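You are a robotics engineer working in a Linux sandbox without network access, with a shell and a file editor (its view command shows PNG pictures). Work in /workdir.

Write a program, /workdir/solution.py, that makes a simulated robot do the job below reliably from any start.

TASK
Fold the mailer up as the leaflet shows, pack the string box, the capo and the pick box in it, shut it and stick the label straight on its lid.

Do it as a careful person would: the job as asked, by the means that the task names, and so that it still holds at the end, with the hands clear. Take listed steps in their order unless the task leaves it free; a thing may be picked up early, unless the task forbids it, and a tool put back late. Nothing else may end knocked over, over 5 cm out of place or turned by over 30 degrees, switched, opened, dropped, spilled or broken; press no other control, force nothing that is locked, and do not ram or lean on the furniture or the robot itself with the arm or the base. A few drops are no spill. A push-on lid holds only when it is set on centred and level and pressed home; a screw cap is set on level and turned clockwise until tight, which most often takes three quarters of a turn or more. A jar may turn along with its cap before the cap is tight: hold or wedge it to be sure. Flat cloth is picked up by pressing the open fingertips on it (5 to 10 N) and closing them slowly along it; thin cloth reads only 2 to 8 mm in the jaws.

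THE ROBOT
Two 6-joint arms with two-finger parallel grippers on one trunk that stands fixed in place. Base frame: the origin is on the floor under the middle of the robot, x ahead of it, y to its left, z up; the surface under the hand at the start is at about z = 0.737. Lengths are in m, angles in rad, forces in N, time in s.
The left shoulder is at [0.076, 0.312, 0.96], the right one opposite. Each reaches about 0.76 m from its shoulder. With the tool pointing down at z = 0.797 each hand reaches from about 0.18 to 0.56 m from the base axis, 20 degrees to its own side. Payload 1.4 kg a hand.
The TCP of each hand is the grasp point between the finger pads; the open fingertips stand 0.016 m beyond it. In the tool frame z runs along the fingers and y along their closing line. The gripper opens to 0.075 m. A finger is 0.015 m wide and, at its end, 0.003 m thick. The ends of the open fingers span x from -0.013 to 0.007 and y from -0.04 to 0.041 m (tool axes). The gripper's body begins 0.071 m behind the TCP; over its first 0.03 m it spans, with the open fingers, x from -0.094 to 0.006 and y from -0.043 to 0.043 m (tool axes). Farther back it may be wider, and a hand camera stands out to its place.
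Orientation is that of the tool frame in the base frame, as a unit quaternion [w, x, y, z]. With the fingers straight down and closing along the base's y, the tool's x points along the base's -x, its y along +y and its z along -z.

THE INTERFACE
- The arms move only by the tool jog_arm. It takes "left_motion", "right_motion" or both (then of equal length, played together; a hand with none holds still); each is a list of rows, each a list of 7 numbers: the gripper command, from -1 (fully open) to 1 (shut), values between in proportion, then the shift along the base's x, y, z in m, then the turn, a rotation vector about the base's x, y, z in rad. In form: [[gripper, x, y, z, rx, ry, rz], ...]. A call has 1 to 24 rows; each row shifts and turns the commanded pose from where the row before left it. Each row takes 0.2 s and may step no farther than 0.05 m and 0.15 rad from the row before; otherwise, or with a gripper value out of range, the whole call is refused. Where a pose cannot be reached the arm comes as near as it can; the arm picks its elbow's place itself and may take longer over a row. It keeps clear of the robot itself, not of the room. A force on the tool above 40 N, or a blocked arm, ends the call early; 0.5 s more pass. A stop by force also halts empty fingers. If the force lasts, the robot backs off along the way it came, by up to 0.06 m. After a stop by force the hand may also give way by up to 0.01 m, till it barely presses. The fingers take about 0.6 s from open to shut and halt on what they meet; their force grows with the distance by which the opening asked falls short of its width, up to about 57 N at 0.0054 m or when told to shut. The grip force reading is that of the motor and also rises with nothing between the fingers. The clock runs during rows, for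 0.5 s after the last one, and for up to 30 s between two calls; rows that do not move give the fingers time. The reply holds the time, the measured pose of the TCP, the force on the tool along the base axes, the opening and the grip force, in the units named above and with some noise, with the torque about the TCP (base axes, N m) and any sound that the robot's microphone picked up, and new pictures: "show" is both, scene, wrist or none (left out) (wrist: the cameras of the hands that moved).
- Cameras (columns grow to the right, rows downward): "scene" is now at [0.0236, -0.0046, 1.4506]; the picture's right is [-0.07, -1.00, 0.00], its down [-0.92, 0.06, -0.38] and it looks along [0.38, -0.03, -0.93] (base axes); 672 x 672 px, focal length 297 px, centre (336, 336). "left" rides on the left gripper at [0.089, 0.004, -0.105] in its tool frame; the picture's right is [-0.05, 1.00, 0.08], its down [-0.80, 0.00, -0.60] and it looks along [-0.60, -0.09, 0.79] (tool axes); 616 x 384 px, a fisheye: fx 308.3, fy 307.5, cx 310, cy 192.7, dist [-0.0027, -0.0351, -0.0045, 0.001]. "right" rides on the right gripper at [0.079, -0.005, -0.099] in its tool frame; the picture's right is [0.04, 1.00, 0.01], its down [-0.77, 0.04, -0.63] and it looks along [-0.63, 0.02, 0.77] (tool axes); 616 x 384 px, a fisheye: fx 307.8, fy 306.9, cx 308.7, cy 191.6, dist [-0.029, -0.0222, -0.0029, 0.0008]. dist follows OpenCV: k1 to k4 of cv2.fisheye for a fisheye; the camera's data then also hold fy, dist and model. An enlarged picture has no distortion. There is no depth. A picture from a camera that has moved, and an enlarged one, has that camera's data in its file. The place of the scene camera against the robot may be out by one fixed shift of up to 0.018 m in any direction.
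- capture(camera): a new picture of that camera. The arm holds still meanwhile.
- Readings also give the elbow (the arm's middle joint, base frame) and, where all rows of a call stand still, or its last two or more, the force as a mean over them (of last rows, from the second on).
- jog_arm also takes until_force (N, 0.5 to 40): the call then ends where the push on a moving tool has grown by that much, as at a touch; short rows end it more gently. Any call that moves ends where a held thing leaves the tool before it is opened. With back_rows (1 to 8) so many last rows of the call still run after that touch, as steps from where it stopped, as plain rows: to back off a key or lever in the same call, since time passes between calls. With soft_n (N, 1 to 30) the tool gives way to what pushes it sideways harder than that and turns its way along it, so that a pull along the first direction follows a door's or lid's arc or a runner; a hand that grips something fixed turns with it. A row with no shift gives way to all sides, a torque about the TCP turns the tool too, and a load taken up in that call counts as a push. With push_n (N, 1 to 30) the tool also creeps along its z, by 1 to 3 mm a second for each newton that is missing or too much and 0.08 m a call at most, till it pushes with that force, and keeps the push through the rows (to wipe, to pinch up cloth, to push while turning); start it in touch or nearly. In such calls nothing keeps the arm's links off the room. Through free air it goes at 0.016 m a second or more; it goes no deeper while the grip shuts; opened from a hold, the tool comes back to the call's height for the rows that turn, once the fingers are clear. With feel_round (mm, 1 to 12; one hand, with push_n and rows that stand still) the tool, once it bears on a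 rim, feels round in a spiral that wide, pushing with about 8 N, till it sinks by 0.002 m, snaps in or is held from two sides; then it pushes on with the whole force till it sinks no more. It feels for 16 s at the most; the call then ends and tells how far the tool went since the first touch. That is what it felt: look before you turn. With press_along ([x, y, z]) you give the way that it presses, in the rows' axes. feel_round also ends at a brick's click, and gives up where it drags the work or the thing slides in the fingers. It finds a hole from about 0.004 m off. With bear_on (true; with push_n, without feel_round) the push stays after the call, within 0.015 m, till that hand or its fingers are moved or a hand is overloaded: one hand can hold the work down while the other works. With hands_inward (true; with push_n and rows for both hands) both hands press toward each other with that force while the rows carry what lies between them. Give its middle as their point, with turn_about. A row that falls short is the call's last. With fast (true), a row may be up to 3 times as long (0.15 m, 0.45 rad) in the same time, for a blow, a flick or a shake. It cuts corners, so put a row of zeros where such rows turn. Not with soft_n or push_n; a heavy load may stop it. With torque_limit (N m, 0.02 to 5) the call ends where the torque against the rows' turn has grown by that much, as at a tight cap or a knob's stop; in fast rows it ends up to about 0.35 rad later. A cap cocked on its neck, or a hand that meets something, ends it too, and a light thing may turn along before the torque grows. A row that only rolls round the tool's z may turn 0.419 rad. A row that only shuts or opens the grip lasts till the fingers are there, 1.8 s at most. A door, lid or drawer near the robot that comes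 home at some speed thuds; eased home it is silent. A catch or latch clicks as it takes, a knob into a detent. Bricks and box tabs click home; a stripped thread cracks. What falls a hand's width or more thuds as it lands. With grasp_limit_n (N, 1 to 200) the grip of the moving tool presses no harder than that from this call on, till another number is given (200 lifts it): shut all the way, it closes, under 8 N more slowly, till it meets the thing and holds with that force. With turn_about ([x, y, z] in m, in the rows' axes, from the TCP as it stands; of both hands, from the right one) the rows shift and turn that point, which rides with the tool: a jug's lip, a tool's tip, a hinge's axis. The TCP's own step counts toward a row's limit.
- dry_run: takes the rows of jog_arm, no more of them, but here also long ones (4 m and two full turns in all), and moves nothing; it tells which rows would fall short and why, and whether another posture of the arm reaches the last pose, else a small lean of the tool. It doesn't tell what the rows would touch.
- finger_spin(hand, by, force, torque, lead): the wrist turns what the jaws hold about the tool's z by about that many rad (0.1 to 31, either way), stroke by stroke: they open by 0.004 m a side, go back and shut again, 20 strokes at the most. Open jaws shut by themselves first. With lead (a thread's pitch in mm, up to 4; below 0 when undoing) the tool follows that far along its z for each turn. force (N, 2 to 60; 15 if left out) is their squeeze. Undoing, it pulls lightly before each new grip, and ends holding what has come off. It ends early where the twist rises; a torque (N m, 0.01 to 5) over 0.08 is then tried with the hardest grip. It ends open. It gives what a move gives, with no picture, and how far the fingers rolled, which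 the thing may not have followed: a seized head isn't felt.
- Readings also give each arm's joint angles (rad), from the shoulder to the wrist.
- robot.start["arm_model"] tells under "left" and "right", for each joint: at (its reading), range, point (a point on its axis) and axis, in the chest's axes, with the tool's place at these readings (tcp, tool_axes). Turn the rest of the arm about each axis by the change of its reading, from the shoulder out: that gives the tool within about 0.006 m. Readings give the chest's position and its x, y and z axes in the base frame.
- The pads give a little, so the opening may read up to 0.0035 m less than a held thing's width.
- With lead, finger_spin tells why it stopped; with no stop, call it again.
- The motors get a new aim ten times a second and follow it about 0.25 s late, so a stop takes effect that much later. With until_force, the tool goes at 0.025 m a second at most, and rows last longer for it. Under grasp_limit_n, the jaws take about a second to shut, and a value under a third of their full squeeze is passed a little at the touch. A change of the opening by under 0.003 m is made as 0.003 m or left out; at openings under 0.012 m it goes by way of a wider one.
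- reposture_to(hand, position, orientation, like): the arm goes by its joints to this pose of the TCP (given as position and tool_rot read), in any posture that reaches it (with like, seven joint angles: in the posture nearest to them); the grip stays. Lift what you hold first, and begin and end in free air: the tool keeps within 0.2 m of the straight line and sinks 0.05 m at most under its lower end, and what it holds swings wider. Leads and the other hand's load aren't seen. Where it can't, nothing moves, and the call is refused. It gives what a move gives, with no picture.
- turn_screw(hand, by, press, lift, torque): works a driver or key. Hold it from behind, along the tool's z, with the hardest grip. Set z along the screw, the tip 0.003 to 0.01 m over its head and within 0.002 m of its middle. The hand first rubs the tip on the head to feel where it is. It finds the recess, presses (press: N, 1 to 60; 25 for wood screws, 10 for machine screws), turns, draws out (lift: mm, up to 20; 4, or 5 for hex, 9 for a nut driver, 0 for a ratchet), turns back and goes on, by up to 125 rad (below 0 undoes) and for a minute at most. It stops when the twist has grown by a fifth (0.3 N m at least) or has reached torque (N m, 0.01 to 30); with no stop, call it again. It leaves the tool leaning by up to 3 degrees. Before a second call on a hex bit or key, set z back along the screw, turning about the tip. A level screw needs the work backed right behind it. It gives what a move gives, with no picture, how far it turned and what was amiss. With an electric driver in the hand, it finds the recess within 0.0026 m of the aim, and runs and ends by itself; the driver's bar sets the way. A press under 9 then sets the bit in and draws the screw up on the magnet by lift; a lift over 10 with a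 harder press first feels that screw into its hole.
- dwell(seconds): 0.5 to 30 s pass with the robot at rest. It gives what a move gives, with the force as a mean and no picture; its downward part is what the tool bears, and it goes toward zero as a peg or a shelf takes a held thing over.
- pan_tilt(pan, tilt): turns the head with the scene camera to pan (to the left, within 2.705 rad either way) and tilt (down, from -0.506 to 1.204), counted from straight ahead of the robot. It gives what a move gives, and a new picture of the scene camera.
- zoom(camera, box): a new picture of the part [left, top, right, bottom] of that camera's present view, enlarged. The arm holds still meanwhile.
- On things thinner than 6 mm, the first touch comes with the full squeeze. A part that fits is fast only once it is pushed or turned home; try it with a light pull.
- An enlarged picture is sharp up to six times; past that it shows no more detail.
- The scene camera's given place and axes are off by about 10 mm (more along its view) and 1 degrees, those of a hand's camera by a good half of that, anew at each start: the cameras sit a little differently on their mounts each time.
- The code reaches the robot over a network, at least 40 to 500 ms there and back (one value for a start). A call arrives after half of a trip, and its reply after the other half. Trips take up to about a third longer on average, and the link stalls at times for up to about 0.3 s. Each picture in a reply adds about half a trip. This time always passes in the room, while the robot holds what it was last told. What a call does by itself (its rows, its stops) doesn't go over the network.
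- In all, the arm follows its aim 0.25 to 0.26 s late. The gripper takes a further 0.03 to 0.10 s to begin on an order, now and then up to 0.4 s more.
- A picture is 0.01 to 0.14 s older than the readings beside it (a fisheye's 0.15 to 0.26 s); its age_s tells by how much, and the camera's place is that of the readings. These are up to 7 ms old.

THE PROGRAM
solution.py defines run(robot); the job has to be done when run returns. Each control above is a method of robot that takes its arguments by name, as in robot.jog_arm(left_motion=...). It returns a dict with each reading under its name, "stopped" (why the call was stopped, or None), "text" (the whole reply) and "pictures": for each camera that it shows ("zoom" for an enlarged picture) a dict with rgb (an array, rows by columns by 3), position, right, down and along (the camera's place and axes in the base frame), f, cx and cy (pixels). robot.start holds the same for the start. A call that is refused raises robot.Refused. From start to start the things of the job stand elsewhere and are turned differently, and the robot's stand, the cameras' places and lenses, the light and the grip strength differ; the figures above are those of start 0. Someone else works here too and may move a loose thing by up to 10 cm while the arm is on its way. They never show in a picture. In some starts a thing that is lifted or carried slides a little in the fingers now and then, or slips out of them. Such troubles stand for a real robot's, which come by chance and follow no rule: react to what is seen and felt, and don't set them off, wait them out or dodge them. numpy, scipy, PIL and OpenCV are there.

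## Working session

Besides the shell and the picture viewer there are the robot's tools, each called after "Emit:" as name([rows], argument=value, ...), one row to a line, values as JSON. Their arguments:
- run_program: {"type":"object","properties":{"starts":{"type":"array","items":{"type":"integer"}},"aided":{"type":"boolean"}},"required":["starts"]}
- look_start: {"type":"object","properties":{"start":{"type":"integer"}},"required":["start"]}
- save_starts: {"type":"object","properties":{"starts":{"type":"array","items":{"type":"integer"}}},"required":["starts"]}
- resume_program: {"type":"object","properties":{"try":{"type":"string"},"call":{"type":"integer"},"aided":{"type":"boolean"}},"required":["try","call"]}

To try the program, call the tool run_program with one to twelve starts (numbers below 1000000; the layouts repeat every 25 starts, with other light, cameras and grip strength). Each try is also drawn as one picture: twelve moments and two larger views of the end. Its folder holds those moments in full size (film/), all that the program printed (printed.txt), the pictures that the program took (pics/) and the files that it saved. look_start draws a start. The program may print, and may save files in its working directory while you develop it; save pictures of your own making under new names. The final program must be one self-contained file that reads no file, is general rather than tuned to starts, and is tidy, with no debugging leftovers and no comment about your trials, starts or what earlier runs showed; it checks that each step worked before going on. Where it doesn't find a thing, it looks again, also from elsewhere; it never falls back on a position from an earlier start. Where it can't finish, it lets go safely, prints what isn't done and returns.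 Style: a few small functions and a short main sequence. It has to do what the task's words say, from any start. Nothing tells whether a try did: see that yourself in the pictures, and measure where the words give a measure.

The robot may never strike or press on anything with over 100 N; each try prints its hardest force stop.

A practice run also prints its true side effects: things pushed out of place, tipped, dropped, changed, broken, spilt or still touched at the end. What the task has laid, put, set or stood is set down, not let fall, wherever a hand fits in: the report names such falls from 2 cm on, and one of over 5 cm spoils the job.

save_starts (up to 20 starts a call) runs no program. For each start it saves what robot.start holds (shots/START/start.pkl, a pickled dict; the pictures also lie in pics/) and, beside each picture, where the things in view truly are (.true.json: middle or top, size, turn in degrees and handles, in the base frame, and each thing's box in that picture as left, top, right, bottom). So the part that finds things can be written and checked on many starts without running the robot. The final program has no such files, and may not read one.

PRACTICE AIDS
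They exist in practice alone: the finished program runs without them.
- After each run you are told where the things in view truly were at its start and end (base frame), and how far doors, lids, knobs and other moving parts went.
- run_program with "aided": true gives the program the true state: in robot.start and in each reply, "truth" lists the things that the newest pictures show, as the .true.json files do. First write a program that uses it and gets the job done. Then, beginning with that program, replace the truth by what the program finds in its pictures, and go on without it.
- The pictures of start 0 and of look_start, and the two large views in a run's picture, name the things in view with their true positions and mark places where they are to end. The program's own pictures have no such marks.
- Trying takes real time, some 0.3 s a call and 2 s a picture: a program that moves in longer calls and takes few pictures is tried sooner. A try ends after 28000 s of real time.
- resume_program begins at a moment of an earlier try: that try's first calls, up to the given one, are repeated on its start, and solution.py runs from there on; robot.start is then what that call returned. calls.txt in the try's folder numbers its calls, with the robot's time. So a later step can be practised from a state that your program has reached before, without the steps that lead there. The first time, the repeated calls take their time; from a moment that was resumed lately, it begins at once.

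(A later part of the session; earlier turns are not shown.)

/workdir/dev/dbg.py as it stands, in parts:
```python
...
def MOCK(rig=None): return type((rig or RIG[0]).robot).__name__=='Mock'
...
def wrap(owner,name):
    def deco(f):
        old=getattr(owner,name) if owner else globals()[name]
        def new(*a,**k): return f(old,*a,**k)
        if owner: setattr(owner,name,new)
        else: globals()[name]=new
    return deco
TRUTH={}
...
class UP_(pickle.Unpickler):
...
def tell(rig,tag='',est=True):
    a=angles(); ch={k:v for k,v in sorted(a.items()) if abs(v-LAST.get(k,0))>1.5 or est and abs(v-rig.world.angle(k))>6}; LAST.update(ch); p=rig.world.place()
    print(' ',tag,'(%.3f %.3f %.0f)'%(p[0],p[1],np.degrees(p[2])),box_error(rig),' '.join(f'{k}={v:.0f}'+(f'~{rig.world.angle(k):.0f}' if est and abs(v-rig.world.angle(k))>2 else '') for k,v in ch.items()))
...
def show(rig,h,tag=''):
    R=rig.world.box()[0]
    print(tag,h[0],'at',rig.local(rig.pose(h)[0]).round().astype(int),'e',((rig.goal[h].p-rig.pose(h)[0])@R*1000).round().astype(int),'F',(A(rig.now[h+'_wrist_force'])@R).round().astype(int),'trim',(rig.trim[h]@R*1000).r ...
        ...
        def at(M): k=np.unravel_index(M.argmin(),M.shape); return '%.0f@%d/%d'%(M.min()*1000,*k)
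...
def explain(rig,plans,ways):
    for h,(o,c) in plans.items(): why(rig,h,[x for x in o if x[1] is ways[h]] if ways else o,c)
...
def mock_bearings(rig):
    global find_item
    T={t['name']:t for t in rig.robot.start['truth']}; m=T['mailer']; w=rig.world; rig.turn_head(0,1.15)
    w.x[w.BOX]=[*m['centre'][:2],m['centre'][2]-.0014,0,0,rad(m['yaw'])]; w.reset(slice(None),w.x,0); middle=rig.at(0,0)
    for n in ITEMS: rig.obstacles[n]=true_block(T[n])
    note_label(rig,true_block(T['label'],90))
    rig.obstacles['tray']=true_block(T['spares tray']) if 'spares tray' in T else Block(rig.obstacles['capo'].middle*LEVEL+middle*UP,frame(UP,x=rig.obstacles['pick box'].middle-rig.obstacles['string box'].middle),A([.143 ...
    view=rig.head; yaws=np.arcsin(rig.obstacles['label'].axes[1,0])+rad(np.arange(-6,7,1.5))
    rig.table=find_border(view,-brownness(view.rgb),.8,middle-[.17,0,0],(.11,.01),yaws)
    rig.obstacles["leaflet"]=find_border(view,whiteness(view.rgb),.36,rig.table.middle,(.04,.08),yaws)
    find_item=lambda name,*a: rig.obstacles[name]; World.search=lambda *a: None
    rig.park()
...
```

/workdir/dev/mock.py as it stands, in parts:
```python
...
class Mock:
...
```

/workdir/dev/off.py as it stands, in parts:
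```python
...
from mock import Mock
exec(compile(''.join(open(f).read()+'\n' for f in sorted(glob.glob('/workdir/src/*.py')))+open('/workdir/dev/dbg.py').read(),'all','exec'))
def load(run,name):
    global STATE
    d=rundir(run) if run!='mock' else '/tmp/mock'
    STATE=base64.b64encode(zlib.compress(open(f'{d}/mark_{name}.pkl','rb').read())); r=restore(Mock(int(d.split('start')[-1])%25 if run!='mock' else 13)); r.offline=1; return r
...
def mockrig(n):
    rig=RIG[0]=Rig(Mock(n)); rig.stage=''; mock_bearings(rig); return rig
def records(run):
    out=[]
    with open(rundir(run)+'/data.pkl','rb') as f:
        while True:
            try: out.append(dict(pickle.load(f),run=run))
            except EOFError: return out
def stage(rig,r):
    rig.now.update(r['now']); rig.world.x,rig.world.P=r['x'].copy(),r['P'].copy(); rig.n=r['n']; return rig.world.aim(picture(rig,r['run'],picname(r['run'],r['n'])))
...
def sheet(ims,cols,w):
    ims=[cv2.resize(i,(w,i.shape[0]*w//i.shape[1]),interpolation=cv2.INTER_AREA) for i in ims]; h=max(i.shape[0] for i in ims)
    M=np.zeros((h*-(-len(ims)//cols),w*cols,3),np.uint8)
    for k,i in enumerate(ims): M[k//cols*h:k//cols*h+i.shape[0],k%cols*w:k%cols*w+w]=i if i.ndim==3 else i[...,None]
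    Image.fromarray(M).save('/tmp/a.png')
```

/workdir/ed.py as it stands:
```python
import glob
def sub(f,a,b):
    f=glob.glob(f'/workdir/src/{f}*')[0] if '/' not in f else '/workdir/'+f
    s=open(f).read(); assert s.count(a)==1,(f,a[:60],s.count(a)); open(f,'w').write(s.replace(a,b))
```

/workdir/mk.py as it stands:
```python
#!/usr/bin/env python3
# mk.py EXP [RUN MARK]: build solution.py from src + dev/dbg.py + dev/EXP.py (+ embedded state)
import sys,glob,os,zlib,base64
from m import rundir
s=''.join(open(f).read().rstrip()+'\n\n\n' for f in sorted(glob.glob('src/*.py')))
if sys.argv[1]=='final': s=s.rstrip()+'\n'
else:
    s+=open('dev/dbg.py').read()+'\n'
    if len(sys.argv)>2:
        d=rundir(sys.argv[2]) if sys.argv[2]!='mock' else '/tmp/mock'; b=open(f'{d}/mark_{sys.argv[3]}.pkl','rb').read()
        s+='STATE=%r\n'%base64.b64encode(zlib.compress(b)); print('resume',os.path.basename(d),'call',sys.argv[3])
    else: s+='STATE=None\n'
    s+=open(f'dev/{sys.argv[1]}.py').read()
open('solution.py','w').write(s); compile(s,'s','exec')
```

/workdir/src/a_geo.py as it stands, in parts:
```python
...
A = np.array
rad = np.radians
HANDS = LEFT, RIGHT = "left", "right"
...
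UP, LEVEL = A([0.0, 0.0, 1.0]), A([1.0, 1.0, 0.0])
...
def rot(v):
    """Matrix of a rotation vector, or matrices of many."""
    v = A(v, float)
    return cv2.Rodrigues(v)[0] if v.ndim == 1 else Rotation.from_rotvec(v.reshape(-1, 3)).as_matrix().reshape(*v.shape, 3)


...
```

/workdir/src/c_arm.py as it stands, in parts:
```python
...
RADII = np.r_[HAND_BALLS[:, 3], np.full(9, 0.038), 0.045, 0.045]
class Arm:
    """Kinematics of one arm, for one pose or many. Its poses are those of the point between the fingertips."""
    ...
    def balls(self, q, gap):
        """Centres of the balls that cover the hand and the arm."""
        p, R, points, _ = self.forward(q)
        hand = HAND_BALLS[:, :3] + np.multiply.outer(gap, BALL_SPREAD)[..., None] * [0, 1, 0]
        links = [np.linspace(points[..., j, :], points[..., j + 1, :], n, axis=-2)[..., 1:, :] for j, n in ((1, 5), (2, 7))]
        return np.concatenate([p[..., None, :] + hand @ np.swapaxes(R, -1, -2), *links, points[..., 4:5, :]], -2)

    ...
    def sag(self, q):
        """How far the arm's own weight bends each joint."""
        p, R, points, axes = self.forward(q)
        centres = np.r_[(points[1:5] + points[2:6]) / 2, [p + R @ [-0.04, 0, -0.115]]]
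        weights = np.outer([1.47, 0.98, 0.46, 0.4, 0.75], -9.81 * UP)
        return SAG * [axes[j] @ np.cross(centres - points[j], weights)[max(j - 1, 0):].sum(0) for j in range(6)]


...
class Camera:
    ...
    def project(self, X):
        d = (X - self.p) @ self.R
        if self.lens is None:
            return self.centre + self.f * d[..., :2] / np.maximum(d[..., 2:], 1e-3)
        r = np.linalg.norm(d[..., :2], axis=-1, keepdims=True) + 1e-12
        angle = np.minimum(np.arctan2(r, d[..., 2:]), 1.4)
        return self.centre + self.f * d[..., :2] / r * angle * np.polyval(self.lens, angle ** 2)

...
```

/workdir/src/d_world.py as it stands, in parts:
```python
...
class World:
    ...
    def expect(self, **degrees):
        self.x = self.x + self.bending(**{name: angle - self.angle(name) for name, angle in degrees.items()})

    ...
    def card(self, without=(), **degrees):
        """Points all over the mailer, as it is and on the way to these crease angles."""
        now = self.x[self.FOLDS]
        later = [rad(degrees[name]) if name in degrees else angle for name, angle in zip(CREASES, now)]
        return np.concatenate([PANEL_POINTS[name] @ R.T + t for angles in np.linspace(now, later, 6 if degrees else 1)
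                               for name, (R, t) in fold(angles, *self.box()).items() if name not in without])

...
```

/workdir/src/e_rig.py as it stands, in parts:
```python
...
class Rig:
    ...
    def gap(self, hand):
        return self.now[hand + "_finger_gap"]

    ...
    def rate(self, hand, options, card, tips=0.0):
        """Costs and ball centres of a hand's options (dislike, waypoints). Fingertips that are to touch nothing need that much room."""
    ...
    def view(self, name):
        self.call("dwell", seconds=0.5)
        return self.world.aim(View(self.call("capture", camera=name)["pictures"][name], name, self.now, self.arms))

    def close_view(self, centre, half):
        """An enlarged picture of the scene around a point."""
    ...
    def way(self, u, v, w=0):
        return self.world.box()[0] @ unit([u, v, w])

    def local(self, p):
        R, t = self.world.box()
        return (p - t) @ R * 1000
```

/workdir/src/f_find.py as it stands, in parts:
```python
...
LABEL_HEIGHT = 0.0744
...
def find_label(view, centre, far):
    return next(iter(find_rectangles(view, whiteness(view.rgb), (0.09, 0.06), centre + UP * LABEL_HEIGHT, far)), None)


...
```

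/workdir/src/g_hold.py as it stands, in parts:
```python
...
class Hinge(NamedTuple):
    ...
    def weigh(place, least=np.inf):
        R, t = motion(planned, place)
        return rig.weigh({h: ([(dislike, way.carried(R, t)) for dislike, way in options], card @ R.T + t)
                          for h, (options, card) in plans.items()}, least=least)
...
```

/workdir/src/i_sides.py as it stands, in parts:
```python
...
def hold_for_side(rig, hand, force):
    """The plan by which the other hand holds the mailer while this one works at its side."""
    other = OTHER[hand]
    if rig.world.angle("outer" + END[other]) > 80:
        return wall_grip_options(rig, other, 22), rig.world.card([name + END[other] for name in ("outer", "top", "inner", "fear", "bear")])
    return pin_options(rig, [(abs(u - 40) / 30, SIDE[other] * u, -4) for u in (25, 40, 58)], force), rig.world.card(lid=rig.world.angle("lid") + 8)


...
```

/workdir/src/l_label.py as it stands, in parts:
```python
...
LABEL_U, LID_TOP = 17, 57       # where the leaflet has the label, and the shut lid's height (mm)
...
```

```bash
cd /workdir && python3 - <<'E'
from ed import sub
sub('dev/dbg.py','    global find_item\n','    global find_item,find_label\n    seen=[]; find_label=lambda view,*a: (seen.append(1) if view.name!="scene" else None) or (rig.obstacles["label"] if seen else None)\n')
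E
cat > /tmp/ec.py <<'E'
exec(open('/workdir/dev/off.py').read())
print=builtins.print
rig=mockrig(13); w=rig.world
for k in list(rig.obstacles):
    if k!='robot': del rig.obstacles[k]
flap=[n+'R' for n in('outer','top','inner')]
for place in ((0.435,0,-90),(0.45,.02,-74),(0.43,-.06,-85),(0.43,.07,-85),(0.4,0,-88),(0.4,-.06,-88),(0.37,-.03,-88)):
  w.x[w.PLACE]=[*place[:2],rad(place[2])]; w.expect(front=88,back=88,lid=3,fearL=90,bearL=90,fearR=95,bearR=95,outerL=90,topL=84,innerL=96,outerR=0,topR=0); out=[]
  for f,wo in ((side_lift_options,flap),(side_roll_options,flap+['fearR','bearR'])):
    plans={RIGHT:(list(f(rig,RIGHT)),w.card(wo)),LEFT:hold_for_side(rig,RIGHT,16)}
    c,ways=rig.weigh(plans); out.append('%.1f (%s)'%(c,' '.join('%.1f'%rig.rate(h,*plans[h])[0].min() for h in plans)))
    if place[1]==0 and place[0]>.42: explain(rig,plans,ways)
    w.expect(outerR=33,topR=66)
  print(place,*out)
E
python3 /tmp/ec.py
```

```text
   why r 0 cost 4.8 d4.2 slack 669@15/2 table 8@2/3 card 4@7/23 | [147  -8  50] t36@-64 c@-101
   why l 0 cost 0.0 d0.0 slack 993@0/3 table 30@3/3 card 9@1/38 | [-95 -24  19] t20@-90 c@-90
   why r 0 cost 3.7 d1.8 slack 641@7/2 table 17@14/2 card 3@14/38 | [ 85 -16  47] t33@-60 c@-99
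   why l 0 cost 0.8 d0.8 slack 1023@0/2 table 29@3/3 card 12@3/13 | [-95 -24  19] t26@-90 c@-90
(0.435, 0, -90) 24.5 (4.8 0.0) 50.0 (3.7 0.0)
(0.45, 0.02, -74) 10.7 (4.8 0.0) 51.9 (24.8 0.0)
(0.43, -0.06, -85) 14.3 (4.8 0.0) 51.6 (18.7 0.0)
(0.43, 0.07, -85) 24.1 (4.8 0.0) 49.3 (2.9 0.0)
(0.4, 0, -88) 33.3 (4.8 1.1) 497.4 (2.8 1.1)
(0.4, -0.06, -88) 24.0 (4.8 1.1) 61.2 (6.9 1.1)
(0.37, -0.03, -88) 50.2 (5.0 16.6) 3789.2 (90.4 16.6)
```

```bash
cd /workdir && cat > /tmp/ed.py <<'E'
exec(open('/workdir/dev/off.py').read())
rig=load('101_start16',0); w=rig.world; ims=[]
rig.arms={h:Arm(Mock(16).start,h) for h in HANDS}
for r in records('101_start16'):
    if r['n'] in (601,635,675,710):
        v=stage(rig,r); im=v.rgb.copy()
        for h in HANDS:
            q=v.q[h]+w.x[w.OFFSET[h]]+rig.arms[h].sag(v.q[h]); B=rig.arms[h].balls(q,A(v.gap[h]))+w.x[w.STAND[h]][:3]
            for k,(b,rr) in enumerate(zip(B,RADII)):
                if k<18: continue
                uv=v.project(b); cv2.circle(im,tuple(int(x) for x in uv),int(rr*v.f[0]/((b-v.p)@v.R[:,2])),(255,0,0) if k==38 else (0,255,0) if k==37 else (255,255,0),1)
        ims.append(im)
sheet(ims,2,672)
E
mv /tmp/ed.py /tmp/e_d.py; python3 /tmp/e_d.py
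```

```text
(no output)
```

View /tmp/a.png

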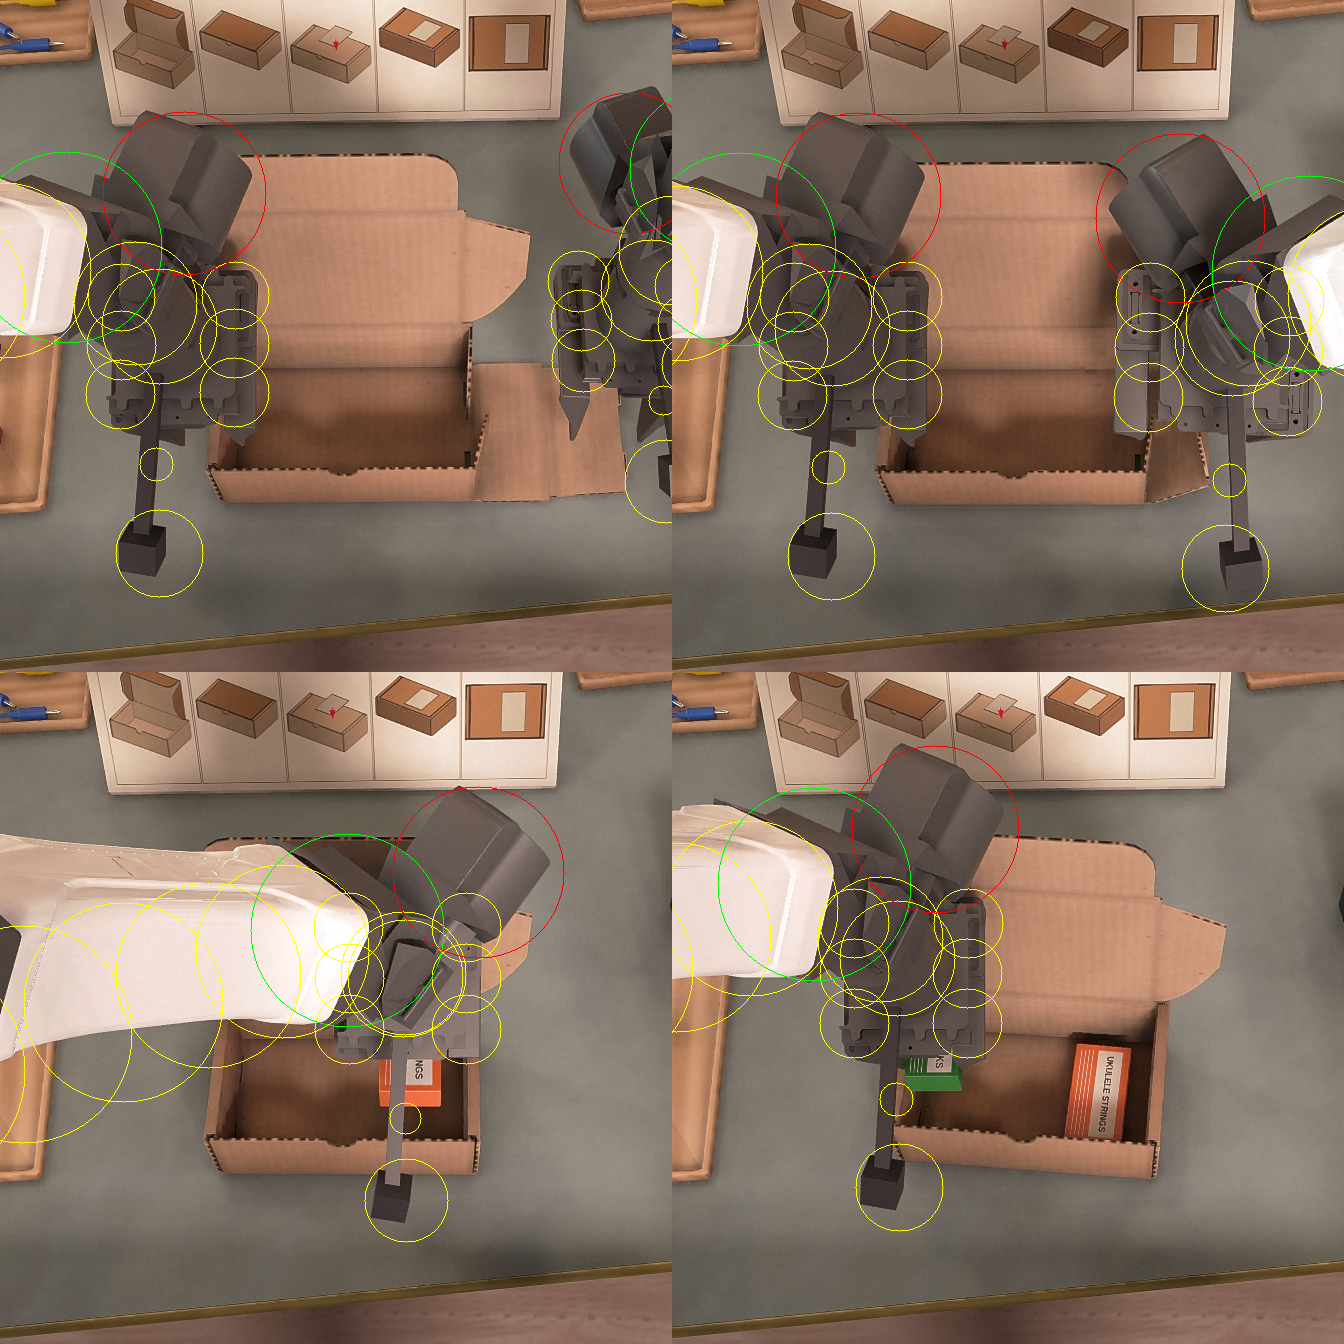

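```bash
cd /workdir && python3 - <<'E'
from ed import sub
sub('c_','''    return (np.sqrt(np.abs(square)) - np.add.outer(RADII[use], RADII[use]).astype(np.float32)).min((1, 2, 3, 4))''',
'''    radii = np.r_[RADII[use][:-1], 0.03].astype(np.float32)       # the wrists' motors may come nearer than the rest
    return (np.sqrt(np.abs(square)) - np.add.outer(radii, radii)).min((1, 2, 3, 4))''')
E
python3 /tmp/ec.py | tail -7; ./mk.py all; ./allmock 0 3; grep -c MOVE /tmp/ml/[0-3].txt; grep -h "END\|ERROR" /tmp/ml/[0-3].txt
```

```text
(0.435, 0, -90) 4.8 (4.8 0.0) 7.5 (3.7 0.0)
(0.45, 0.02, -74) 4.8 (4.8 0.0) 28.2 (24.8 0.0)
(0.43, -0.06, -85) 4.8 (4.8 0.0) 21.2 (18.7 0.0)
(0.43, 0.07, -85) 4.8 (4.8 0.0) 6.4 (2.9 0.0)
(0.4, 0, -88) 6.0 (4.8 1.1) 12.3 (2.8 1.1)
(0.4, -0.06, -88) 5.9 (4.8 1.1) 13.4 (6.9 1.1)
(0.37, -0.03, -88) 22.7 (5.0 16.6) 117.3 (90.4 16.6)
/tmp/ml/0.txt:9
/tmp/ml/1.txt:10
/tmp/ml/2.txt:11
/tmp/ml/3.txt:13
478 END ok t=877 real 46 cpu 46
488 END ok t=883 real 50 cpu 49
487 END ok t=858 real 45 cpu 44
511 END ok t=927 real 48 cpu 48
```

```bash
cd /workdir && cat >> dev/dbg.py <<'E'
@wrap(None,'prise')
def _(old,rig,hand,way):
    old(rig,hand,way)
    if not MOCK(rig): tell(rig,' prised',False)
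@wrap(None,'pinch')
def _(old,rig,hand,*a):
    try: old(rig,hand,*a)
    except Trouble:
        show(rig,hand); rig.view(hand); tell(rig,' nopinch',False); raise
@wrap(None,'rub_label')
def _(old,rig):
    def rep():
        if MOCK(rig): return
        v=rig.close_view(rig.at(0,0),.16); b=find_label(v,rig.at(0,0,LID_TOP)-UP*LABEL_HEIGHT,.13); t=TRUTH.get('label'); m=TRUTH.get('mailer')
        print('  label seen',b and (rig.local(b.middle),np.degrees(np.arcsin(b.axes[:,0]@rig.way(1,0))).round(1)),'true',t and ((A(t['centre'])-m['centre'])@rot(UP*rad(m['yaw']))*1000,round(t['yaw']-m['yaw'],1)))
    rep(); old(rig); rep()
E
./mk.py all
```

```text
(no output)
```

Emit:
run_program(starts=[0,1,2,3,9,12,13,16], aided=true)

```text
start 0: the program ran to its end; ended at 547 s after 310 calls; force stops 0; side effects: none; picture: runs/102_start0/film.png
truly, at the start (base frame, m): mailer middle [0.401, -0.107, 0.739], turned -34.0 degrees; string box middle [0.373, 0.289, 0.752], turned -86.0 degrees; mailer inside top [0.403, -0.104, 0.74], turned -34.0 degrees; capo middle [0.459, 0.3, 0.753], turned -82.0 degrees; pick box middle [0.559, 0.306, 0.753], turned -177.0 degrees; label middle [0.484, -0.361, 0.812], turned -83.0 degrees; mailer left front ear middle [0.251, -0.112, 0.739], turned to -0.0 degrees (shut 90.0, open 0.0); mailer left outer wall middle [0.296, -0.037, 0.739], turned to 0.0 degrees (shut 90.0, open 0.0); mailer left wall top middle [0.27, -0.02, 0.739], turned to 0.0 degrees (shut 90.0, open 0.0); mailer left inner wall middle [0.245, -0.003, 0.739], turned to 0.0 degrees (shut 90.0, open 0.0); mailer front wall middle [0.352, -0.181, 0.739], turned to 0.0 degrees (shut 90.0, open 0.0); mailer left back ear middle [0.348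, 0.034, 0.739], turned to 0.0 degrees (shut 90.0, open 0.0); mailer back wall middle [0.45, -0.033, 0.739], turned to -0.0 degrees (shut 90.0, open 0.0); mailer left lid wing middle [0.41, 0.101, 0.739], turned to 0.0 degrees (shut 90.0, open 0.0); mailer right front ear middle [0.454, -0.248, 0.739], turned to -0.0 degrees (shut 90.0, open 0.0); black player clock key middle [0.105, 0.75, 0.788], slid to -0.0 (shut 0.0, open 0.003)
truly, at the end (base frame, m): mailer middle [0.54, -0.042, 0.739], turned -100.0 degrees; string box middle [0.373, 0.289, 0.752], turned -86.0 degrees; mailer inside top [0.543, -0.043, 0.74], turned -100.0 degrees; capo middle [0.459, 0.3, 0.753], turned -82.0 degrees; pick box middle [0.559, 0.306, 0.753], turned -177.0 degrees; label middle [0.484, -0.361, 0.812], turned -83.0 degrees; empty can middle [0.146, -0.712, 0.953], turned -176.0 degrees; empty can middle [0.061, -0.719, 0.953], turned -176.0 degrees; black player clock key middle [0.105, 0.75, 0.788], slid to -0.0 (shut 0.0, open 0.003); clock reset key middle [0.047, 0.74, 0.785], slid to -0.0 (shut 0.0, open 0.003); chess clock middle [0.047, 0.74, 0.752], turned -171.0 degrees; spares tray middle [0.459, 0.3, 0.742], turned -82.0 degrees; label feeder middle [0.522, -0.356, 0.775], turned -83.0 degrees
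truly, parts that move: mailer left front ear turns from 90 (shut) to 0 (open) degrees: -0 at the start, -20.5 to 56.8 on the way, -2.4 at the end; mailer left outer wall turns from 90 (shut) to 0 (open) degrees: 0 at the start, -2.6 to 0.8 on the way, 0 at the end; mailer left wall top turns from 90 (shut) to 0 (open) degrees: 0 at the start, 0 to 2 on the way, 0.7 at the end; mailer left inner wall turns from 90 (shut) to 0 (open) degrees: 0 at the start, 0 to 0 on the way, -0 at the end; mailer front wall turns from 90 (shut) to 0 (open) degrees: 0 at the start, 0 to 142.9 on the way, 47.7 at the end; mailer left back ear turns from 90 (shut) to 0 (open) degrees: 0 at the start, -1.4 to 55.4 on the way, 9.2 at the end; mailer back wall turns from 90 (shut) to 0 (open) degrees: -0 at the start, -0 to 53.3 on the way, 49 at the end; mailer left lid wing turns from 90 (shut) to 0 (open) degrees: 0 at the start, 0 to 3.7 on the way, 1.5 at the end

start 1: the program ran to its end; ended at 1244 s after 701 calls; force stops 0; side effects: none; picture: runs/102_start1/film.png
truly, at the start (base frame, m): mailer middle [0.498, 0.035, 0.74], turned 36.0 degrees; string box middle [0.445, 0.419, 0.753], turned -82.0 degrees; mailer inside top [0.496, 0.038, 0.741], turned 36.0 degrees; capo middle [0.532, 0.436, 0.754], turned -79.0 degrees; pick box middle [0.627, 0.438, 0.753], turned -5.0 degrees; label middle [0.649, -0.198, 0.813], turned -86.0 degrees; mailer left inner wall middle [0.346, -0.075, 0.74], turned to -0.0 degrees (shut 90.0, open 0.0); mailer left wall top middle [0.371, -0.057, 0.74], turned to 0.0 degrees (shut 90.0, open 0.0); mailer left back ear middle [0.348, 0.034, 0.74], turned to 0.0 degrees (shut 90.0, open 0.0); mailer left outer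 wall middle [0.396, -0.039, 0.74], turned to -0.0 degrees (shut 90.0, open 0.0); mailer left lid wing middle [0.307, 0.116, 0.74], turned to 0.0 degrees (shut 90.0, open 0.0); mailer tuck flap middle [0.346, 0.246, 0.74], turned to 0.0 degrees (shut 90.0, open 0.0); mailer left front ear middle [0.45, -0.108, 0.74], turned to -0.0 degrees (shut 90.0, open 0.0); mailer lid middle [0.395, 0.178, 0.74], turned to -0.0 degrees (shut 90.0, open 0.0); mailer back wall middle [0.446, 0.107, 0.74], turned to -0.0 degrees (shut 90.0, open 0.0); mailer right lid wing middle [0.481, 0.242, 0.74], turned to 0.0 degrees (shut 90.0, open 0.0)
truly, at the end (base frame, m): mailer middle [0.44, -0.039, 0.74], turned -96.0 degrees; string box middle [0.445, 0.419, 0.753], turned -82.0 degrees; mailer inside top [0.444, -0.04, 0.741], turned -96.0 degrees; capo middle [0.532, 0.436, 0.754], turned -79.0 degrees; pick box middle [0.627, 0.438, 0.753], turned -5.0 degrees; label middle [0.649, -0.198, 0.813], turned -86.0 degrees; empty can middle [0.35, -0.655, 0.956], turned -169.0 degrees; mailer right inner wall middle [0.421, -0.226, 0.74], turned to 0.2 degrees (shut 90.0, open 0.0); empty can middle [0.266, -0.671, 0.956], turned -169.0 degrees; mailer right front ear middle [0.356, -0.153, 0.765], turned to -14.1 degrees (shut 90.0, open 0.0); mailer right wall top middle [0.424, -0.196, 0.74], turned to -0.2 degrees (shut 90.0, open 0.0); mailer right outer wall middle [0.427, -0.165, 0.74], turned to 0.2 degrees (shut 90.0, open 0.0); mailer right lid wing middle [0.53, -0.156, 0.85], turned to -0.1 degrees (shut 90.0, open 0.0); mailer right back ear middle [0.474, -0.137, 0.773], turned to 93.3 degrees (shut 90.0, open 0.0); spares tray middle [0.532, 0.436, 0.744], turned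 -79.0 degrees; mailer front wall middle [0.375, -0.033, 0.767], turned to 81.9 degrees (shut 90.0, open 0.0)
truly, parts that move: mailer left inner wall turns from 90 (shut) to 0 (open) degrees: -0 at the start, -5.2 to 121.6 on the way, 71.8 at the end; mailer left wall top turns from 90 (shut) to 0 (open) degrees: 0 at the start, -9.8 to 155.9 on the way, 25.7 at the end; mailer left back ear turns from 90 (shut) to 0 (open) degrees: 0 at the start, -1.6 to 171.3 on the way, 84.8 at the end; mailer left outer wall turns from 90 (shut) to 0 (open) degrees: -0 at the start, -1.9 to 100.5 on the way, 53.4 at the end; mailer left lid wing turns from 90 (shut) to 0 (open) degrees: 0 at the start, -1 to 107.2 on the way, 60.3 at the end; mailer tuck flap turns from 90 (shut) to 0 (open) degrees: 0 at the start, -1.2 to 0.1 on the way, -0.9 at the end; mailer left front ear turns from 90 (shut) to 0 (open) degrees: -0 at the start, -31.1 to 170.4 on the way, 96.3 at the end; mailer lid turns from 90 (shut) to 0 (open) degrees: -0 at the start, -2.3 to 25.3 on the way, -2.3 at the end

start 2: the program ran to its end; ended at 1127 s after 576 calls; force stops 3, the hardest at 43 N; side effects: none; picture: runs/102_start2/film.png
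truly, at the start (base frame, m): mailer middle [0.359, 0.099, 0.748], turned -66.0 degrees; string box middle [0.312, 0.398, 0.762], turned -82.0 degrees; mailer inside top [0.363, 0.101, 0.749], turned -66.0 degrees; capo middle [0.39, 0.413, 0.762], turned -79.0 degrees; pick box middle [0.471, 0.404, 0.762], turned 101.0 degrees; label middle [0.503, -0.22, 0.821], turned -81.0 degrees; spares tray middle [0.39, 0.413, 0.752], turned -79.0 degrees; mailer left inner wall middle [0.282, 0.27, 0.748], turned to 0.0 degrees (shut 90.0, open 0.0); mailer left wall top middle [0.294, 0.242, 0.748], turned to 0.0 degrees (shut 90.0, open 0.0); mailer left back ear middle [0.389, 0.247, 0.748], turned to 0.0 degrees (shut 90.0, open 0.0); mailer left outer wall middle [0.307, 0.214, 0.748], turned to 0.0 degrees (shut 90.0, open 0.0); mailer left lid wing middle [0.477, 0.27, 0.748], turned to 0.0 degrees (shut 90.0, open 0.0); label feeder middle [0.541, -0.214, 0.784], turned -81.0 degrees; mailer left front ear middle [0.229, 0.174, 0.748], turned to -0.0 degrees (shut 90.0, open 0.0); mailer back wall middle [0.44, 0.136, 0.748], turned to -0.0 degrees (shut 90.0, open 0.0); mailer right front ear middle [0.329, -0.048, 0.748], turned to -0.0 degrees (shut 90.0, open 0.0)
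truly, at the end (base frame, m): mailer middle [0.43, 0.072, 0.748], turned -76.0 degrees; string box middle [0.312, 0.398, 0.762], turned -82.0 degrees; mailer inside top [0.434, 0.073, 0.749], turned -76.0 degrees; capo middle [0.39, 0.413, 0.762], turned -79.0 degrees; pick box middle [0.471, 0.404, 0.762], turned 101.0 degrees; label middle [0.503, -0.22, 0.821], turned -81.0 degrees; empty can middle [0.21, -0.656, 0.96], turned -169.0 degrees; spares tray middle [0.39, 0.413, 0.752], turned -79.0 degrees; label feeder middle [0.541, -0.214, 0.784], turned -81.0 degrees; black player clock key middle [-0.009, 0.747, 0.794], slid to -0.0 (shut 0.0, open 0.003); mailer left wall top middle [0.394, 0.218, 0.763], turned to 98.2 degrees (shut 90.0, open 0.0); mailer right inner wall middle [0.474, -0.11, 0.748], turned to 0.1 degrees (shut 90.0, open 0.0); mailer left inner wall middle [0.401, 0.191, 0.761], turned to 79.2 degrees (shut 90.0, open 0.0); mailer left outer wall middle [0.4, 0.194, 0.754], turned to 12.0 degrees (shut 90.0, open 0.0); mailer right wall top middle [0.467, -0.081, 0.748], turned to 0.2 degrees (shut 90.0, open 0.0); mailer left front ear middle [0.373, 0.153, 0.776], turned to 96.1 degrees (shut 90.0, open 0.0)
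truly, parts that move: mailer left inner wall turns from 90 (shut) to 0 (open) degrees: 0 at the start, -5.3 to 111.1 on the way, 79.2 at the end; mailer left wall top turns from 90 (shut) to 0 (open) degrees: 0 at the start, 0 to 156.6 on the way, 98.2 at the end; mailer left back ear turns from 90 (shut) to 0 (open) degrees: 0 at the start, -3.2 to 155.3 on the way, 93.9 at the end; mailer left outer wall turns from 90 (shut) to 0 (open) degrees: 0 at the start, -3.1 to 100 on the way, 12 at the end; mailer left lid wing turns from 90 (shut) to 0 (open) degrees: 0 at the start, -0.5 to 68.7 on the way, 64.7 at the end; mailer left front ear turns from 90 (shut) to 0 (open) degrees: -0 at the start, -27.9 to 165.5 on the way, 96.1 at the end; mailer back wall turns from 90 (shut) to 0 (open) degrees: -0 at the start, -0 to 82.8 on the way, 70.9 at the end; mailer right front ear turns from 90 (shut) to 0 (open) degrees: -0 at the start, -27.9 to 171.9 on the way, 92.9 at the end

start 3: the program ran to its end; ended at 1302 s after 778 calls; force stops 1, the hardest at 40 N; side effects: none; picture: runs/102_start3/film.png
truly, at the start (base frame, m): mailer middle [0.443, 0.141, 0.745], turned -94.0 degrees; string box middle [0.322, 0.443, 0.757], turned -77.0 degrees; mailer inside top [0.447, 0.141, 0.746], turned -94.0 degrees; capo middle [0.409, 0.468, 0.76], turned -74.0 degrees; pick box middle [0.505, 0.491, 0.759], turned 2.0 degrees; label middle [0.565, -0.142, 0.818], turned -80.0 degrees; mailer right front ear middle [0.346, 0.026, 0.745], turned to -0.0 degrees (shut 90.0, open 0.0); mailer left front ear middle [0.364, 0.269, 0.745], turned to -0.0 degrees (shut 90.0, open 0.0); mailer left inner wall middle [0.456, 0.328, 0.745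], turned to 0.0 degrees (shut 90.0, open 0.0); mailer left wall top middle [0.454, 0.298, 0.745], turned to 0.0 degrees (shut 90.0, open 0.0); spares tray middle [0.409, 0.468, 0.749], turned -74.0 degrees; mailer front wall middle [0.354, 0.148, 0.745], turned to 0.0 degrees (shut 90.0, open 0.0); mailer left outer wall middle [0.452, 0.267, 0.745], turned to 0.0 degrees (shut 90.0, open 0.0); mailer right outer wall middle [0.434, 0.016, 0.745], turned to 0.0 degrees (shut 90.0, open 0.0); mailer right wall top middle [0.431, -0.015, 0.745], turned to 0.0 degrees (shut 90.0, open 0.0); mailer right inner wall middle [0.429, -0.045, 0.745], turned to 0.0 degrees (shut 90.0, open 0.0)
truly, at the end (base frame, m): mailer middle [0.419, 0.148, 0.745], turned -100.0 degrees; string box middle [0.415, 0.095, 0.756], turned 168.0 degrees; mailer inside top [0.423, 0.148, 0.746], turned -100.0 degrees; capo middle [0.422, 0.151, 0.758], turned 170.0 degrees; label middle [0.565, -0.142, 0.818], turned -80.0 degrees; empty can middle [0.284, -0.597, 0.965], turned -166.0 degrees; empty can middle [0.202, -0.617, 0.965], turned -166.0 degrees; spares tray middle [0.409, 0.468, 0.749], turned -74.0 degrees; mailer left lid wing middle [0.435, 0.235, 0.822], turned to 87.6 degrees (shut 90.0, open 0.0); mailer left wall top middle [0.436, 0.242, 0.8], turned to 92.4 degrees (shut 90.0, open 0.0); mailer left outer wall middle [0.436, 0.245, 0.773], turned to 89.5 degrees (shut 90.0, open 0.0); mailer tuck flap middle [0.373, 0.156, 0.853], turned to 93.0 degrees (shut 90.0, open 0.0); mailer left inner wall middle [0.435, 0.239, 0.773], turned to 87.8 degrees (shut 90.0, open 0.0); mailer front wall middle [0.358, 0.159, 0.772], turned to 90.2 degrees (shut 90.0, open 0.0);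 mailer lid middle [0.433, 0.146, 0.836], turned to 53.2 degrees (shut 90.0, open 0.0); label feeder middle [0.603, -0.135, 0.781], turned -80.0 degrees
truly, parts that move: mailer right front ear turns from 90 (shut) to 0 (open) degrees: -0 at the start, -26 to 169 on the way, 89.5 at the end; mailer left front ear turns from 90 (shut) to 0 (open) degrees: -0 at the start, -26.8 to 167.3 on the way, 89.5 at the end; mailer left inner wall turns from 90 (shut) to 0 (open) degrees: 0 at the start, -5.2 to 115 on the way, 87.8 at the end; mailer left wall top turns from 90 (shut) to 0 (open) degrees: 0 at the start, 0 to 155.9 on the way, 92.4 at the end; mailer front wall turns from 90 (shut) to 0 (open) degrees: 0 at the start, 0 to 145.5 on the way, 90.2 at the end; mailer left outer wall turns from 90 (shut) to 0 (open) degrees: 0 at the start, -1.9 to 92.8 on the way, 89.5 at the end; mailer right outer wall turns from 90 (shut) to 0 (open) degrees: 0 at the start, 0 to 90.6 on the way, 89.5 at the end; mailer right wall top turns from 90 (shut) to 0 (open) degrees: 0 at the start, -0.3 to 157.1 on the way, 82.8 at the end

start 9: the program ran to its end; ended at 1604 s after 823 calls; force stops 2, the hardest at 43 N; side effects: capo was let fall 4 cm into its place; picture: runs/102_start9/film.png
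truly, at the start (base frame, m): mailer middle [0.474, 0.046, 0.737], turned -94.0 degrees; string box middle [0.505, 0.445, 0.75], turned -99.0 degrees; mailer inside top [0.478, 0.046, 0.738], turned -94.0 degrees; capo middle [0.584, 0.437, 0.751], turned -96.0 degrees; pick box middle [0.653, 0.41, 0.75], turned 91.0 degrees; label middle [0.565, -0.272, 0.81], turned -91.0 degrees; empty can middle [0.176, -0.604, 0.957], turned 179.0 degrees; mailer right inner wall middle [0.461, -0.141, 0.737], turned to 0.0 degrees (shut 90.0, open 0.0); label feeder middle [0.603, -0.273, 0.773], turned -91.0 degrees; clock reset key middle [0.298, 0.823, 0.781], slid to -0.0 (shut 0.0, open 0.003); white player clock key middle [0.243, 0.839, 0.783], slid to -0.0 (shut 0.0, open 0.003); black player clock key middle [0.352, 0.806, 0.783], slid to -0.0 (shut 0.0, open 0.003); mailer right wall top middle [0.463, -0.11, 0.737], turned to 0.0 degrees (shut 90.0, open 0.0); mailer right front ear middle [0.378, -0.07, 0.737], turned to -0.0 degrees (shut 90.0, open 0.0); chess clock middle [0.298, 0.823, 0.749], turned 163.0 degrees; mailer right outer wall middle [0.465, -0.08, 0.737], turned to 0.0 degrees (shut 90.0, open 0.0)
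truly, at the end (base frame, m): mailer middle [0.408, 0.086, 0.737], turned -99.0 degrees; string box middle [0.411, 0.037, 0.748], turned 166.0 degrees; mailer inside top [0.412, 0.085, 0.738], turned -99.0 degrees; capo middle [0.412, 0.09, 0.749], turned 170.0 degrees; pick box middle [0.413, 0.137, 0.748], turned -8.0 degrees; label middle [0.565, -0.272, 0.81], turned -91.0 degrees; empty can middle [0.176, -0.604, 0.957], turned 179.0 degrees; empty can middle [0.091, -0.602, 0.957], turned 179.0 degrees; black player clock key middle [0.352, 0.806, 0.783], slid to -0.0 (shut 0.0, open 0.003); chess clock middle [0.298, 0.823, 0.749], turned 163.0 degrees; label feeder middle [0.603, -0.273, 0.773], turned -91.0 degrees; mailer right lid wing middle [0.436, -0.011, 0.853], turned to 77.5 degrees (shut 90.0, open 0.0); mailer right wall top middle [0.394, -0.009, 0.792], turned to 88.8 degrees (shut 90.0, open 0.0); mailer right front ear middle [0.36, -0.003, 0.763], turned to 89.5 degrees (shut 90.0, open 0.0); mailer right outer wall middle [0.394, -0.012, 0.764], turned to 89.5 degrees (shut 90.0, open 0.0)
truly, parts that move: mailer right inner wall turns from 90 (shut) to 0 (open) degrees: 0 at the start, 0 to 109.6 on the way, 90.4 at the end; clock reset key slides from 0 (shut) to 3 (open) mm: -0 at the start, -0 to -0 on the way, -0 at the end; white player clock key slides from 0 (shut) to 3 (open) mm: -0 at the start, -0 to -0 on the way, -0 at the end; black player clock key slides from 0 (shut) to 3 (open) mm: -0 at the start, -0 to -0 on the way, -0 at the end; mailer right wall top turns from 90 (shut) to 0 (open) degrees: 0 at the start, -0.2 to 156.6 on the way, 88.8 at the end; mailer right front ear turns from 90 (shut) to 0 (open) degrees: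 -0 at the start, -16.6 to 168.2 on the way, 89.5 at the end; mailer right outer wall turns from 90 (shut) to 0 (open) degrees: 0 at the start, 0 to 90.4 on the way, 89.5 at the end; mailer left front ear turns from 90 (shut) to 0 (open) degrees: -0 at the start, -18.5 to 166.8 on the way, 89.6 at the end

start 12: the program ran to its end; ended at 950 s after 544 calls; force stops 2, the hardest at 63 N; side effects: none; picture: runs/102_start12/film.png
truly, at the start (base frame, m): mailer middle [0.392, 0.035, 0.734], turned -69.0 degrees; string box middle [0.298, 0.412, 0.747], turned -89.0 degrees; mailer inside top [0.396, 0.037, 0.735], turned -69.0 degrees; capo middle [0.39, 0.419, 0.748], turned -86.0 degrees; pick box middle [0.475, 0.437, 0.747], turned 68.0 degrees; label middle [0.481, -0.266, 0.807], turned -85.0 degrees; mailer left inner wall middle [0.327, 0.21, 0.734], turned to 0.0 degrees (shut 90.0, open 0.0); spares tray middle [0.39, 0.419, 0.737], turned -86.0 degrees; label feeder middle [0.518, -0.262, 0.77], turned -85.0 degrees; mailer left wall top middle [0.337, 0.182, 0.734], turned to 0.0 degrees (shut 90.0, open 0.0); mailer left outer wall middle [0.348, 0.153, 0.734], turned to 0.0 degrees (shut 90.0, open 0.0); mailer left front ear middle [0.267, 0.119, 0.734], turned to -0.0 degrees (shut 90.0, open 0.0); mailer left back ear middle [0.432, 0.18, 0.734], turned to 0.0 degrees (shut 90.0, open 0.0); sandwich press switch middle [0.621, -0.66, 0.92], turned to -7.0 degrees (shut -7.0, open 7.0); mailer left lid wing middle [0.521, 0.198, 0.734], turned to 0.0 degrees (shut 90.0, open 0.0); mailer right inner wall middle [0.458, -0.14, 0.734], turned to 0.0 degrees (shut 90.0, open 0.0)
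truly, at the end (base frame, m): mailer middle [0.551, 0.146, 0.827], turned -108.0 degrees; string box middle [0.298, 0.412, 0.747], turned -89.0 degrees; mailer inside top [0.556, 0.146, 0.827], turned -108.0 degrees; capo middle [0.39, 0.419, 0.748], turned -86.0 degrees; pick box middle [0.475, 0.437, 0.747], turned 68.0 degrees; label middle [0.481, -0.266, 0.807], turned -85.0 degrees; empty can middle [0.144, -0.669, 0.949], turned -173.0 degrees; label feeder middle [0.518, -0.262, 0.77], turned -85.0 degrees; spares tray middle [0.39, 0.419, 0.737], turned -86.0 degrees; sandwich press switch middle [0.621, -0.66, 0.92], turned to -7.0 degrees (shut -7.0, open 7.0)
truly, parts that move: mailer left inner wall turns from 90 (shut) to 0 (open) degrees: 0 at the start, -4.9 to 119.9 on the way, 88.6 at the end; mailer left wall top turns from 90 (shut) to 0 (open) degrees: 0 at the start, 0 to 157 on the way, 90.9 at the end; mailer left outer wall turns from 90 (shut) to 0 (open) degrees: 0 at the start, -1 to 90.5 on the way, 89.5 at the end; mailer left front ear turns from 90 (shut) to 0 (open) degrees: -0 at the start, -27.9 to 166.9 on the way, 89.6 at the end; mailer left back ear turns from 90 (shut) to 0 (open) degrees: 0 at the start, -3.2 to 168.9 on the way, 89.5 at the end; sandwich press switch turns from -7 (shut) to 7 (open) degrees: -7 at the start, -7 to -7 on the way, -7 at the end; mailer left lid wing turns from 90 (shut) to 0 (open) degrees: 0 at the start, -0.9 to 3.6 on the way, -0.8 at the end; mailer right inner wall turns from 90 (shut) to 0 (open) degrees: 0 at the start, -1.5 to 14.7 on the way, 5.6 at the end

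start 13: the program ran to its end; ended at 1439 s after 767 calls; force stops 3, the hardest at 46 N; side effects: none; picture: runs/102_start13/film.png
truly, at the start (base frame, m): mailer middle [0.399, 0.083, 0.751], turned -89.0 degrees; string box middle [0.335, 0.376, 0.764], turned -79.0 degrees; mailer inside top [0.403, 0.083, 0.753], turned -89.0 degrees; capo middle [0.419, 0.398, 0.765], turned -76.0 degrees; pick box middle [0.491, 0.401, 0.765], turned -145.0 degrees; label middle [0.572, -0.274, 0.825], turned -74.0 degrees; mailer right front ear middle [0.313, -0.04, 0.751], turned to -0.0 degrees (shut 90.0, open 0.0); mailer left inner wall middle [0.397, 0.27, 0.751], turned to 0.0 degrees (shut 90.0, open 0.0); mailer left wall top middle [0.398, 0.24, 0.751], turned to 0.0 degrees (shut 90.0, open 0.0); mailer front wall middle [0.31, 0.082, 0.751], turned to 0.0 degrees (shut 90.0, open 0.0); mailer left front ear middle [0.31, 0.204, 0.751], turned to -0.0 degrees (shut 90.0, open 0.0); mailer left outer wall middle [0.398, 0.209, 0.751], turned to 0.0 degrees (shut 90.0, open 0.0); spares tray middle [0.419, 0.398, 0.755], turned -76.0 degrees; mailer right outer wall middle [0.4, -0.043, 0.751], turned to 0.0 degrees (shut 90.0, open 0.0); mailer right wall top middle [0.401, -0.074, 0.751], turned to 0.0 degrees (shut 90.0, open 0.0); mailer right inner wall middle [0.401, -0.104, 0.751], turned to 0.0 degrees (shut 90.0, open 0.0)
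truly, at the end (base frame, m): mailer middle [0.348, 0.2, 0.751], turned -92.0 degrees; string box middle [0.358, 0.15, 0.762], turned -3.0 degrees; mailer inside top [0.352, 0.2, 0.753], turned -92.0 degrees; capo middle [0.37, 0.2, 0.764], turned -3.0 degrees; pick box middle [0.367, 0.255, 0.763], turned 179.0 degrees; label middle [0.572, -0.274, 0.825], turned -74.0 degrees; empty can middle [0.205, -0.701, 0.967], turned -166.0 degrees; empty can middle [0.287, -0.679, 0.967], turned -166.0 degrees; white player clock key middle [-0.005, 0.674, 0.799], slid to -0.0 (shut 0.0, open 0.003); clock reset key middle [0.029, 0.721, 0.797], slid to -0.0 (shut 0.0, open 0.003); chess clock middle [0.029, 0.721, 0.764], turned -126.0 degrees; black player clock key middle [0.064, 0.768, 0.799], slid to -0.0 (shut 0.0, open 0.003); mailer left wall top middle [0.351, 0.295, 0.806], turned to 84.5 degrees (shut 90.0, open 0.0); mailer left lid wing middle [0.377, 0.287, 0.861], turned to 87.8 degrees (shut 90.0, open 0.0); mailer left outer wall middle [0.351, 0.299, 0.779], turned to 89.6 degrees (shut 90.0, open 0.0); mailer left inner wall middle [0.351, 0.292, 0.78], turned to 95.8 degrees (shut 90.0, open 0.0)
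truly, parts that move: mailer right front ear turns from 90 (shut) to 0 (open) degrees: -0 at the start, -24.5 to 170.9 on the way, 89.5 at the end; mailer left inner wall turns from 90 (shut) to 0 (open) degrees: 0 at the start, -5.5 to 120.3 on the way, 95.8 at the end; mailer left wall top turns from 90 (shut) to 0 (open) degrees: 0 at the start, 0 to 157 on the way, 84.5 at the end; mailer front wall turns from 90 (shut) to 0 (open) degrees: 0 at the start, 0 to 145 on the way, 89.5 at the end; mailer left front ear turns from 90 (shut) to 0 (open) degrees: -0 at the start, -25.5 to 167 on the way, 89.5 at the end; mailer left outer wall turns from 90 (shut) to 0 (open) degrees: 0 at the start, -1.6 to 96.1 on the way, 89.6 at the end; mailer right outer wall turns from 90 (shut) to 0 (open) degrees: 0 at the start, 0 to 90.4 on the way, 89.5 at the end; mailer right wall top turns from 90 (shut) to 0 (open) degrees: 0 at the start, -0.3 to 157.3 on the way, 95.1 at the end

start 16: the program ran to its end; ended at 1017 s after 577 calls; force stops 1, the hardest at 40 N; side effects: none; picture: runs/102_start16/film.png
truly, at the start (base frame, m): mailer middle [0.458, -0.009, 0.751], turned -65.0 degrees; string box middle [0.412, 0.392, 0.766], turned -88.0 degrees; mailer inside top [0.461, -0.007, 0.753], turned -65.0 degrees; capo middle [0.495, 0.399, 0.766], turned -85.0 degrees; pick box middle [0.56, 0.431, 0.765], turned -104.0 degrees; label middle [0.554, -0.277, 0.825], turned -81.0 degrees; mailer left inner wall middle [0.38, 0.162, 0.751], turned to 0.0 degrees (shut 90.0, open 0.0); mailer left wall top middle [0.393, 0.134, 0.751], turned to 0.0 degrees (shut 90.0, open 0.0); mailer left outer wall middle [0.405, 0.106, 0.751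], turned to 0.0 degrees (shut 90.0, open 0.0); empty can middle [0.221, -0.644, 0.967], turned -173.0 degrees; mailer left front ear middle [0.327, 0.066, 0.751], turned to -0.0 degrees (shut 90.0, open 0.0); mailer left back ear middle [0.487, 0.139, 0.751], turned to 0.0 degrees (shut 90.0, open 0.0); spares tray middle [0.495, 0.399, 0.755], turned -85.0 degrees; mailer left lid wing middle [0.575, 0.163, 0.751], turned to 0.0 degrees (shut 90.0, open 0.0); mailer front wall middle [0.377, -0.046, 0.751], turned to 0.0 degrees (shut 90.0, open 0.0); mailer right front ear middle [0.429, -0.156, 0.751], turned to -0.0 degrees (shut 90.0, open 0.0)
truly, at the end (base frame, m): mailer middle [0.553, 0.018, 0.751], turned -96.0 degrees; string box middle [0.546, -0.036, 0.764], turned 174.0 degrees; mailer inside top [0.557, 0.017, 0.753], turned -96.0 degrees; capo middle [0.495, 0.399, 0.766], turned -85.0 degrees; pick box middle [0.56, 0.431, 0.765], turned -104.0 degrees; label middle [0.554, -0.277, 0.825], turned -81.0 degrees; empty can middle [0.221, -0.644, 0.967], turned -173.0 degrees; spares tray middle [0.495, 0.399, 0.755], turned -85.0 degrees; empty can middle [0.136, -0.654, 0.967], turned -173.0 degrees; label feeder middle [0.591, -0.271, 0.787], turned -81.0 degrees; mailer left wall top middle [0.562, 0.112, 0.806], turned to 89.8 degrees (shut 90.0, open 0.0); black player clock key middle [0.187, 0.74, 0.793], slid to -0.0 (shut 0.0, open 0.003); mailer left outer wall middle [0.563, 0.116, 0.779], turned to 89.5 degrees (shut 90.0, open 0.0); mailer right wall top middle [0.544, -0.077, 0.807], turned to 81.1 degrees (shut 90.0, open 0.0); mailer left inner wall middle [0.562, 0.109, 0.779], turned to 90.7 degrees (shut 90.0, open 0.0); mailer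 right lid wing middle [0.599, -0.095, 0.868], turned to 2.8 degrees (shut 90.0, open 0.0)
truly, parts that move: mailer left inner wall turns from 90 (shut) to 0 (open) degrees: 0 at the start, -4.9 to 119 on the way, 90.7 at the end; mailer left wall top turns from 90 (shut) to 0 (open) degrees: 0 at the start, 0 to 157.3 on the way, 89.8 at the end; mailer left outer wall turns from 90 (shut) to 0 (open) degrees: 0 at the start, -3.6 to 91.4 on the way, 89.5 at the end; mailer left front ear turns from 90 (shut) to 0 (open) degrees: -0 at the start, -12.5 to 165.8 on the way, 89.5 at the end; mailer left back ear turns from 90 (shut) to 0 (open) degrees: 0 at the start, -3.1 to 172 on the way, 89.5 at the end; mailer left lid wing turns from 90 (shut) to 0 (open) degrees: 0 at the start, -0.8 to 11.4 on the way, 7 at the end; mailer front wall turns from 90 (shut) to 0 (open) degrees: 0 at the start, 0 to 141.6 on the way, 90.6 at the end; mailer right front ear turns from 90 (shut) to 0 (open) degrees: -0 at the start, -14.5 to 168.3 on the way, 89.5 at the end
```

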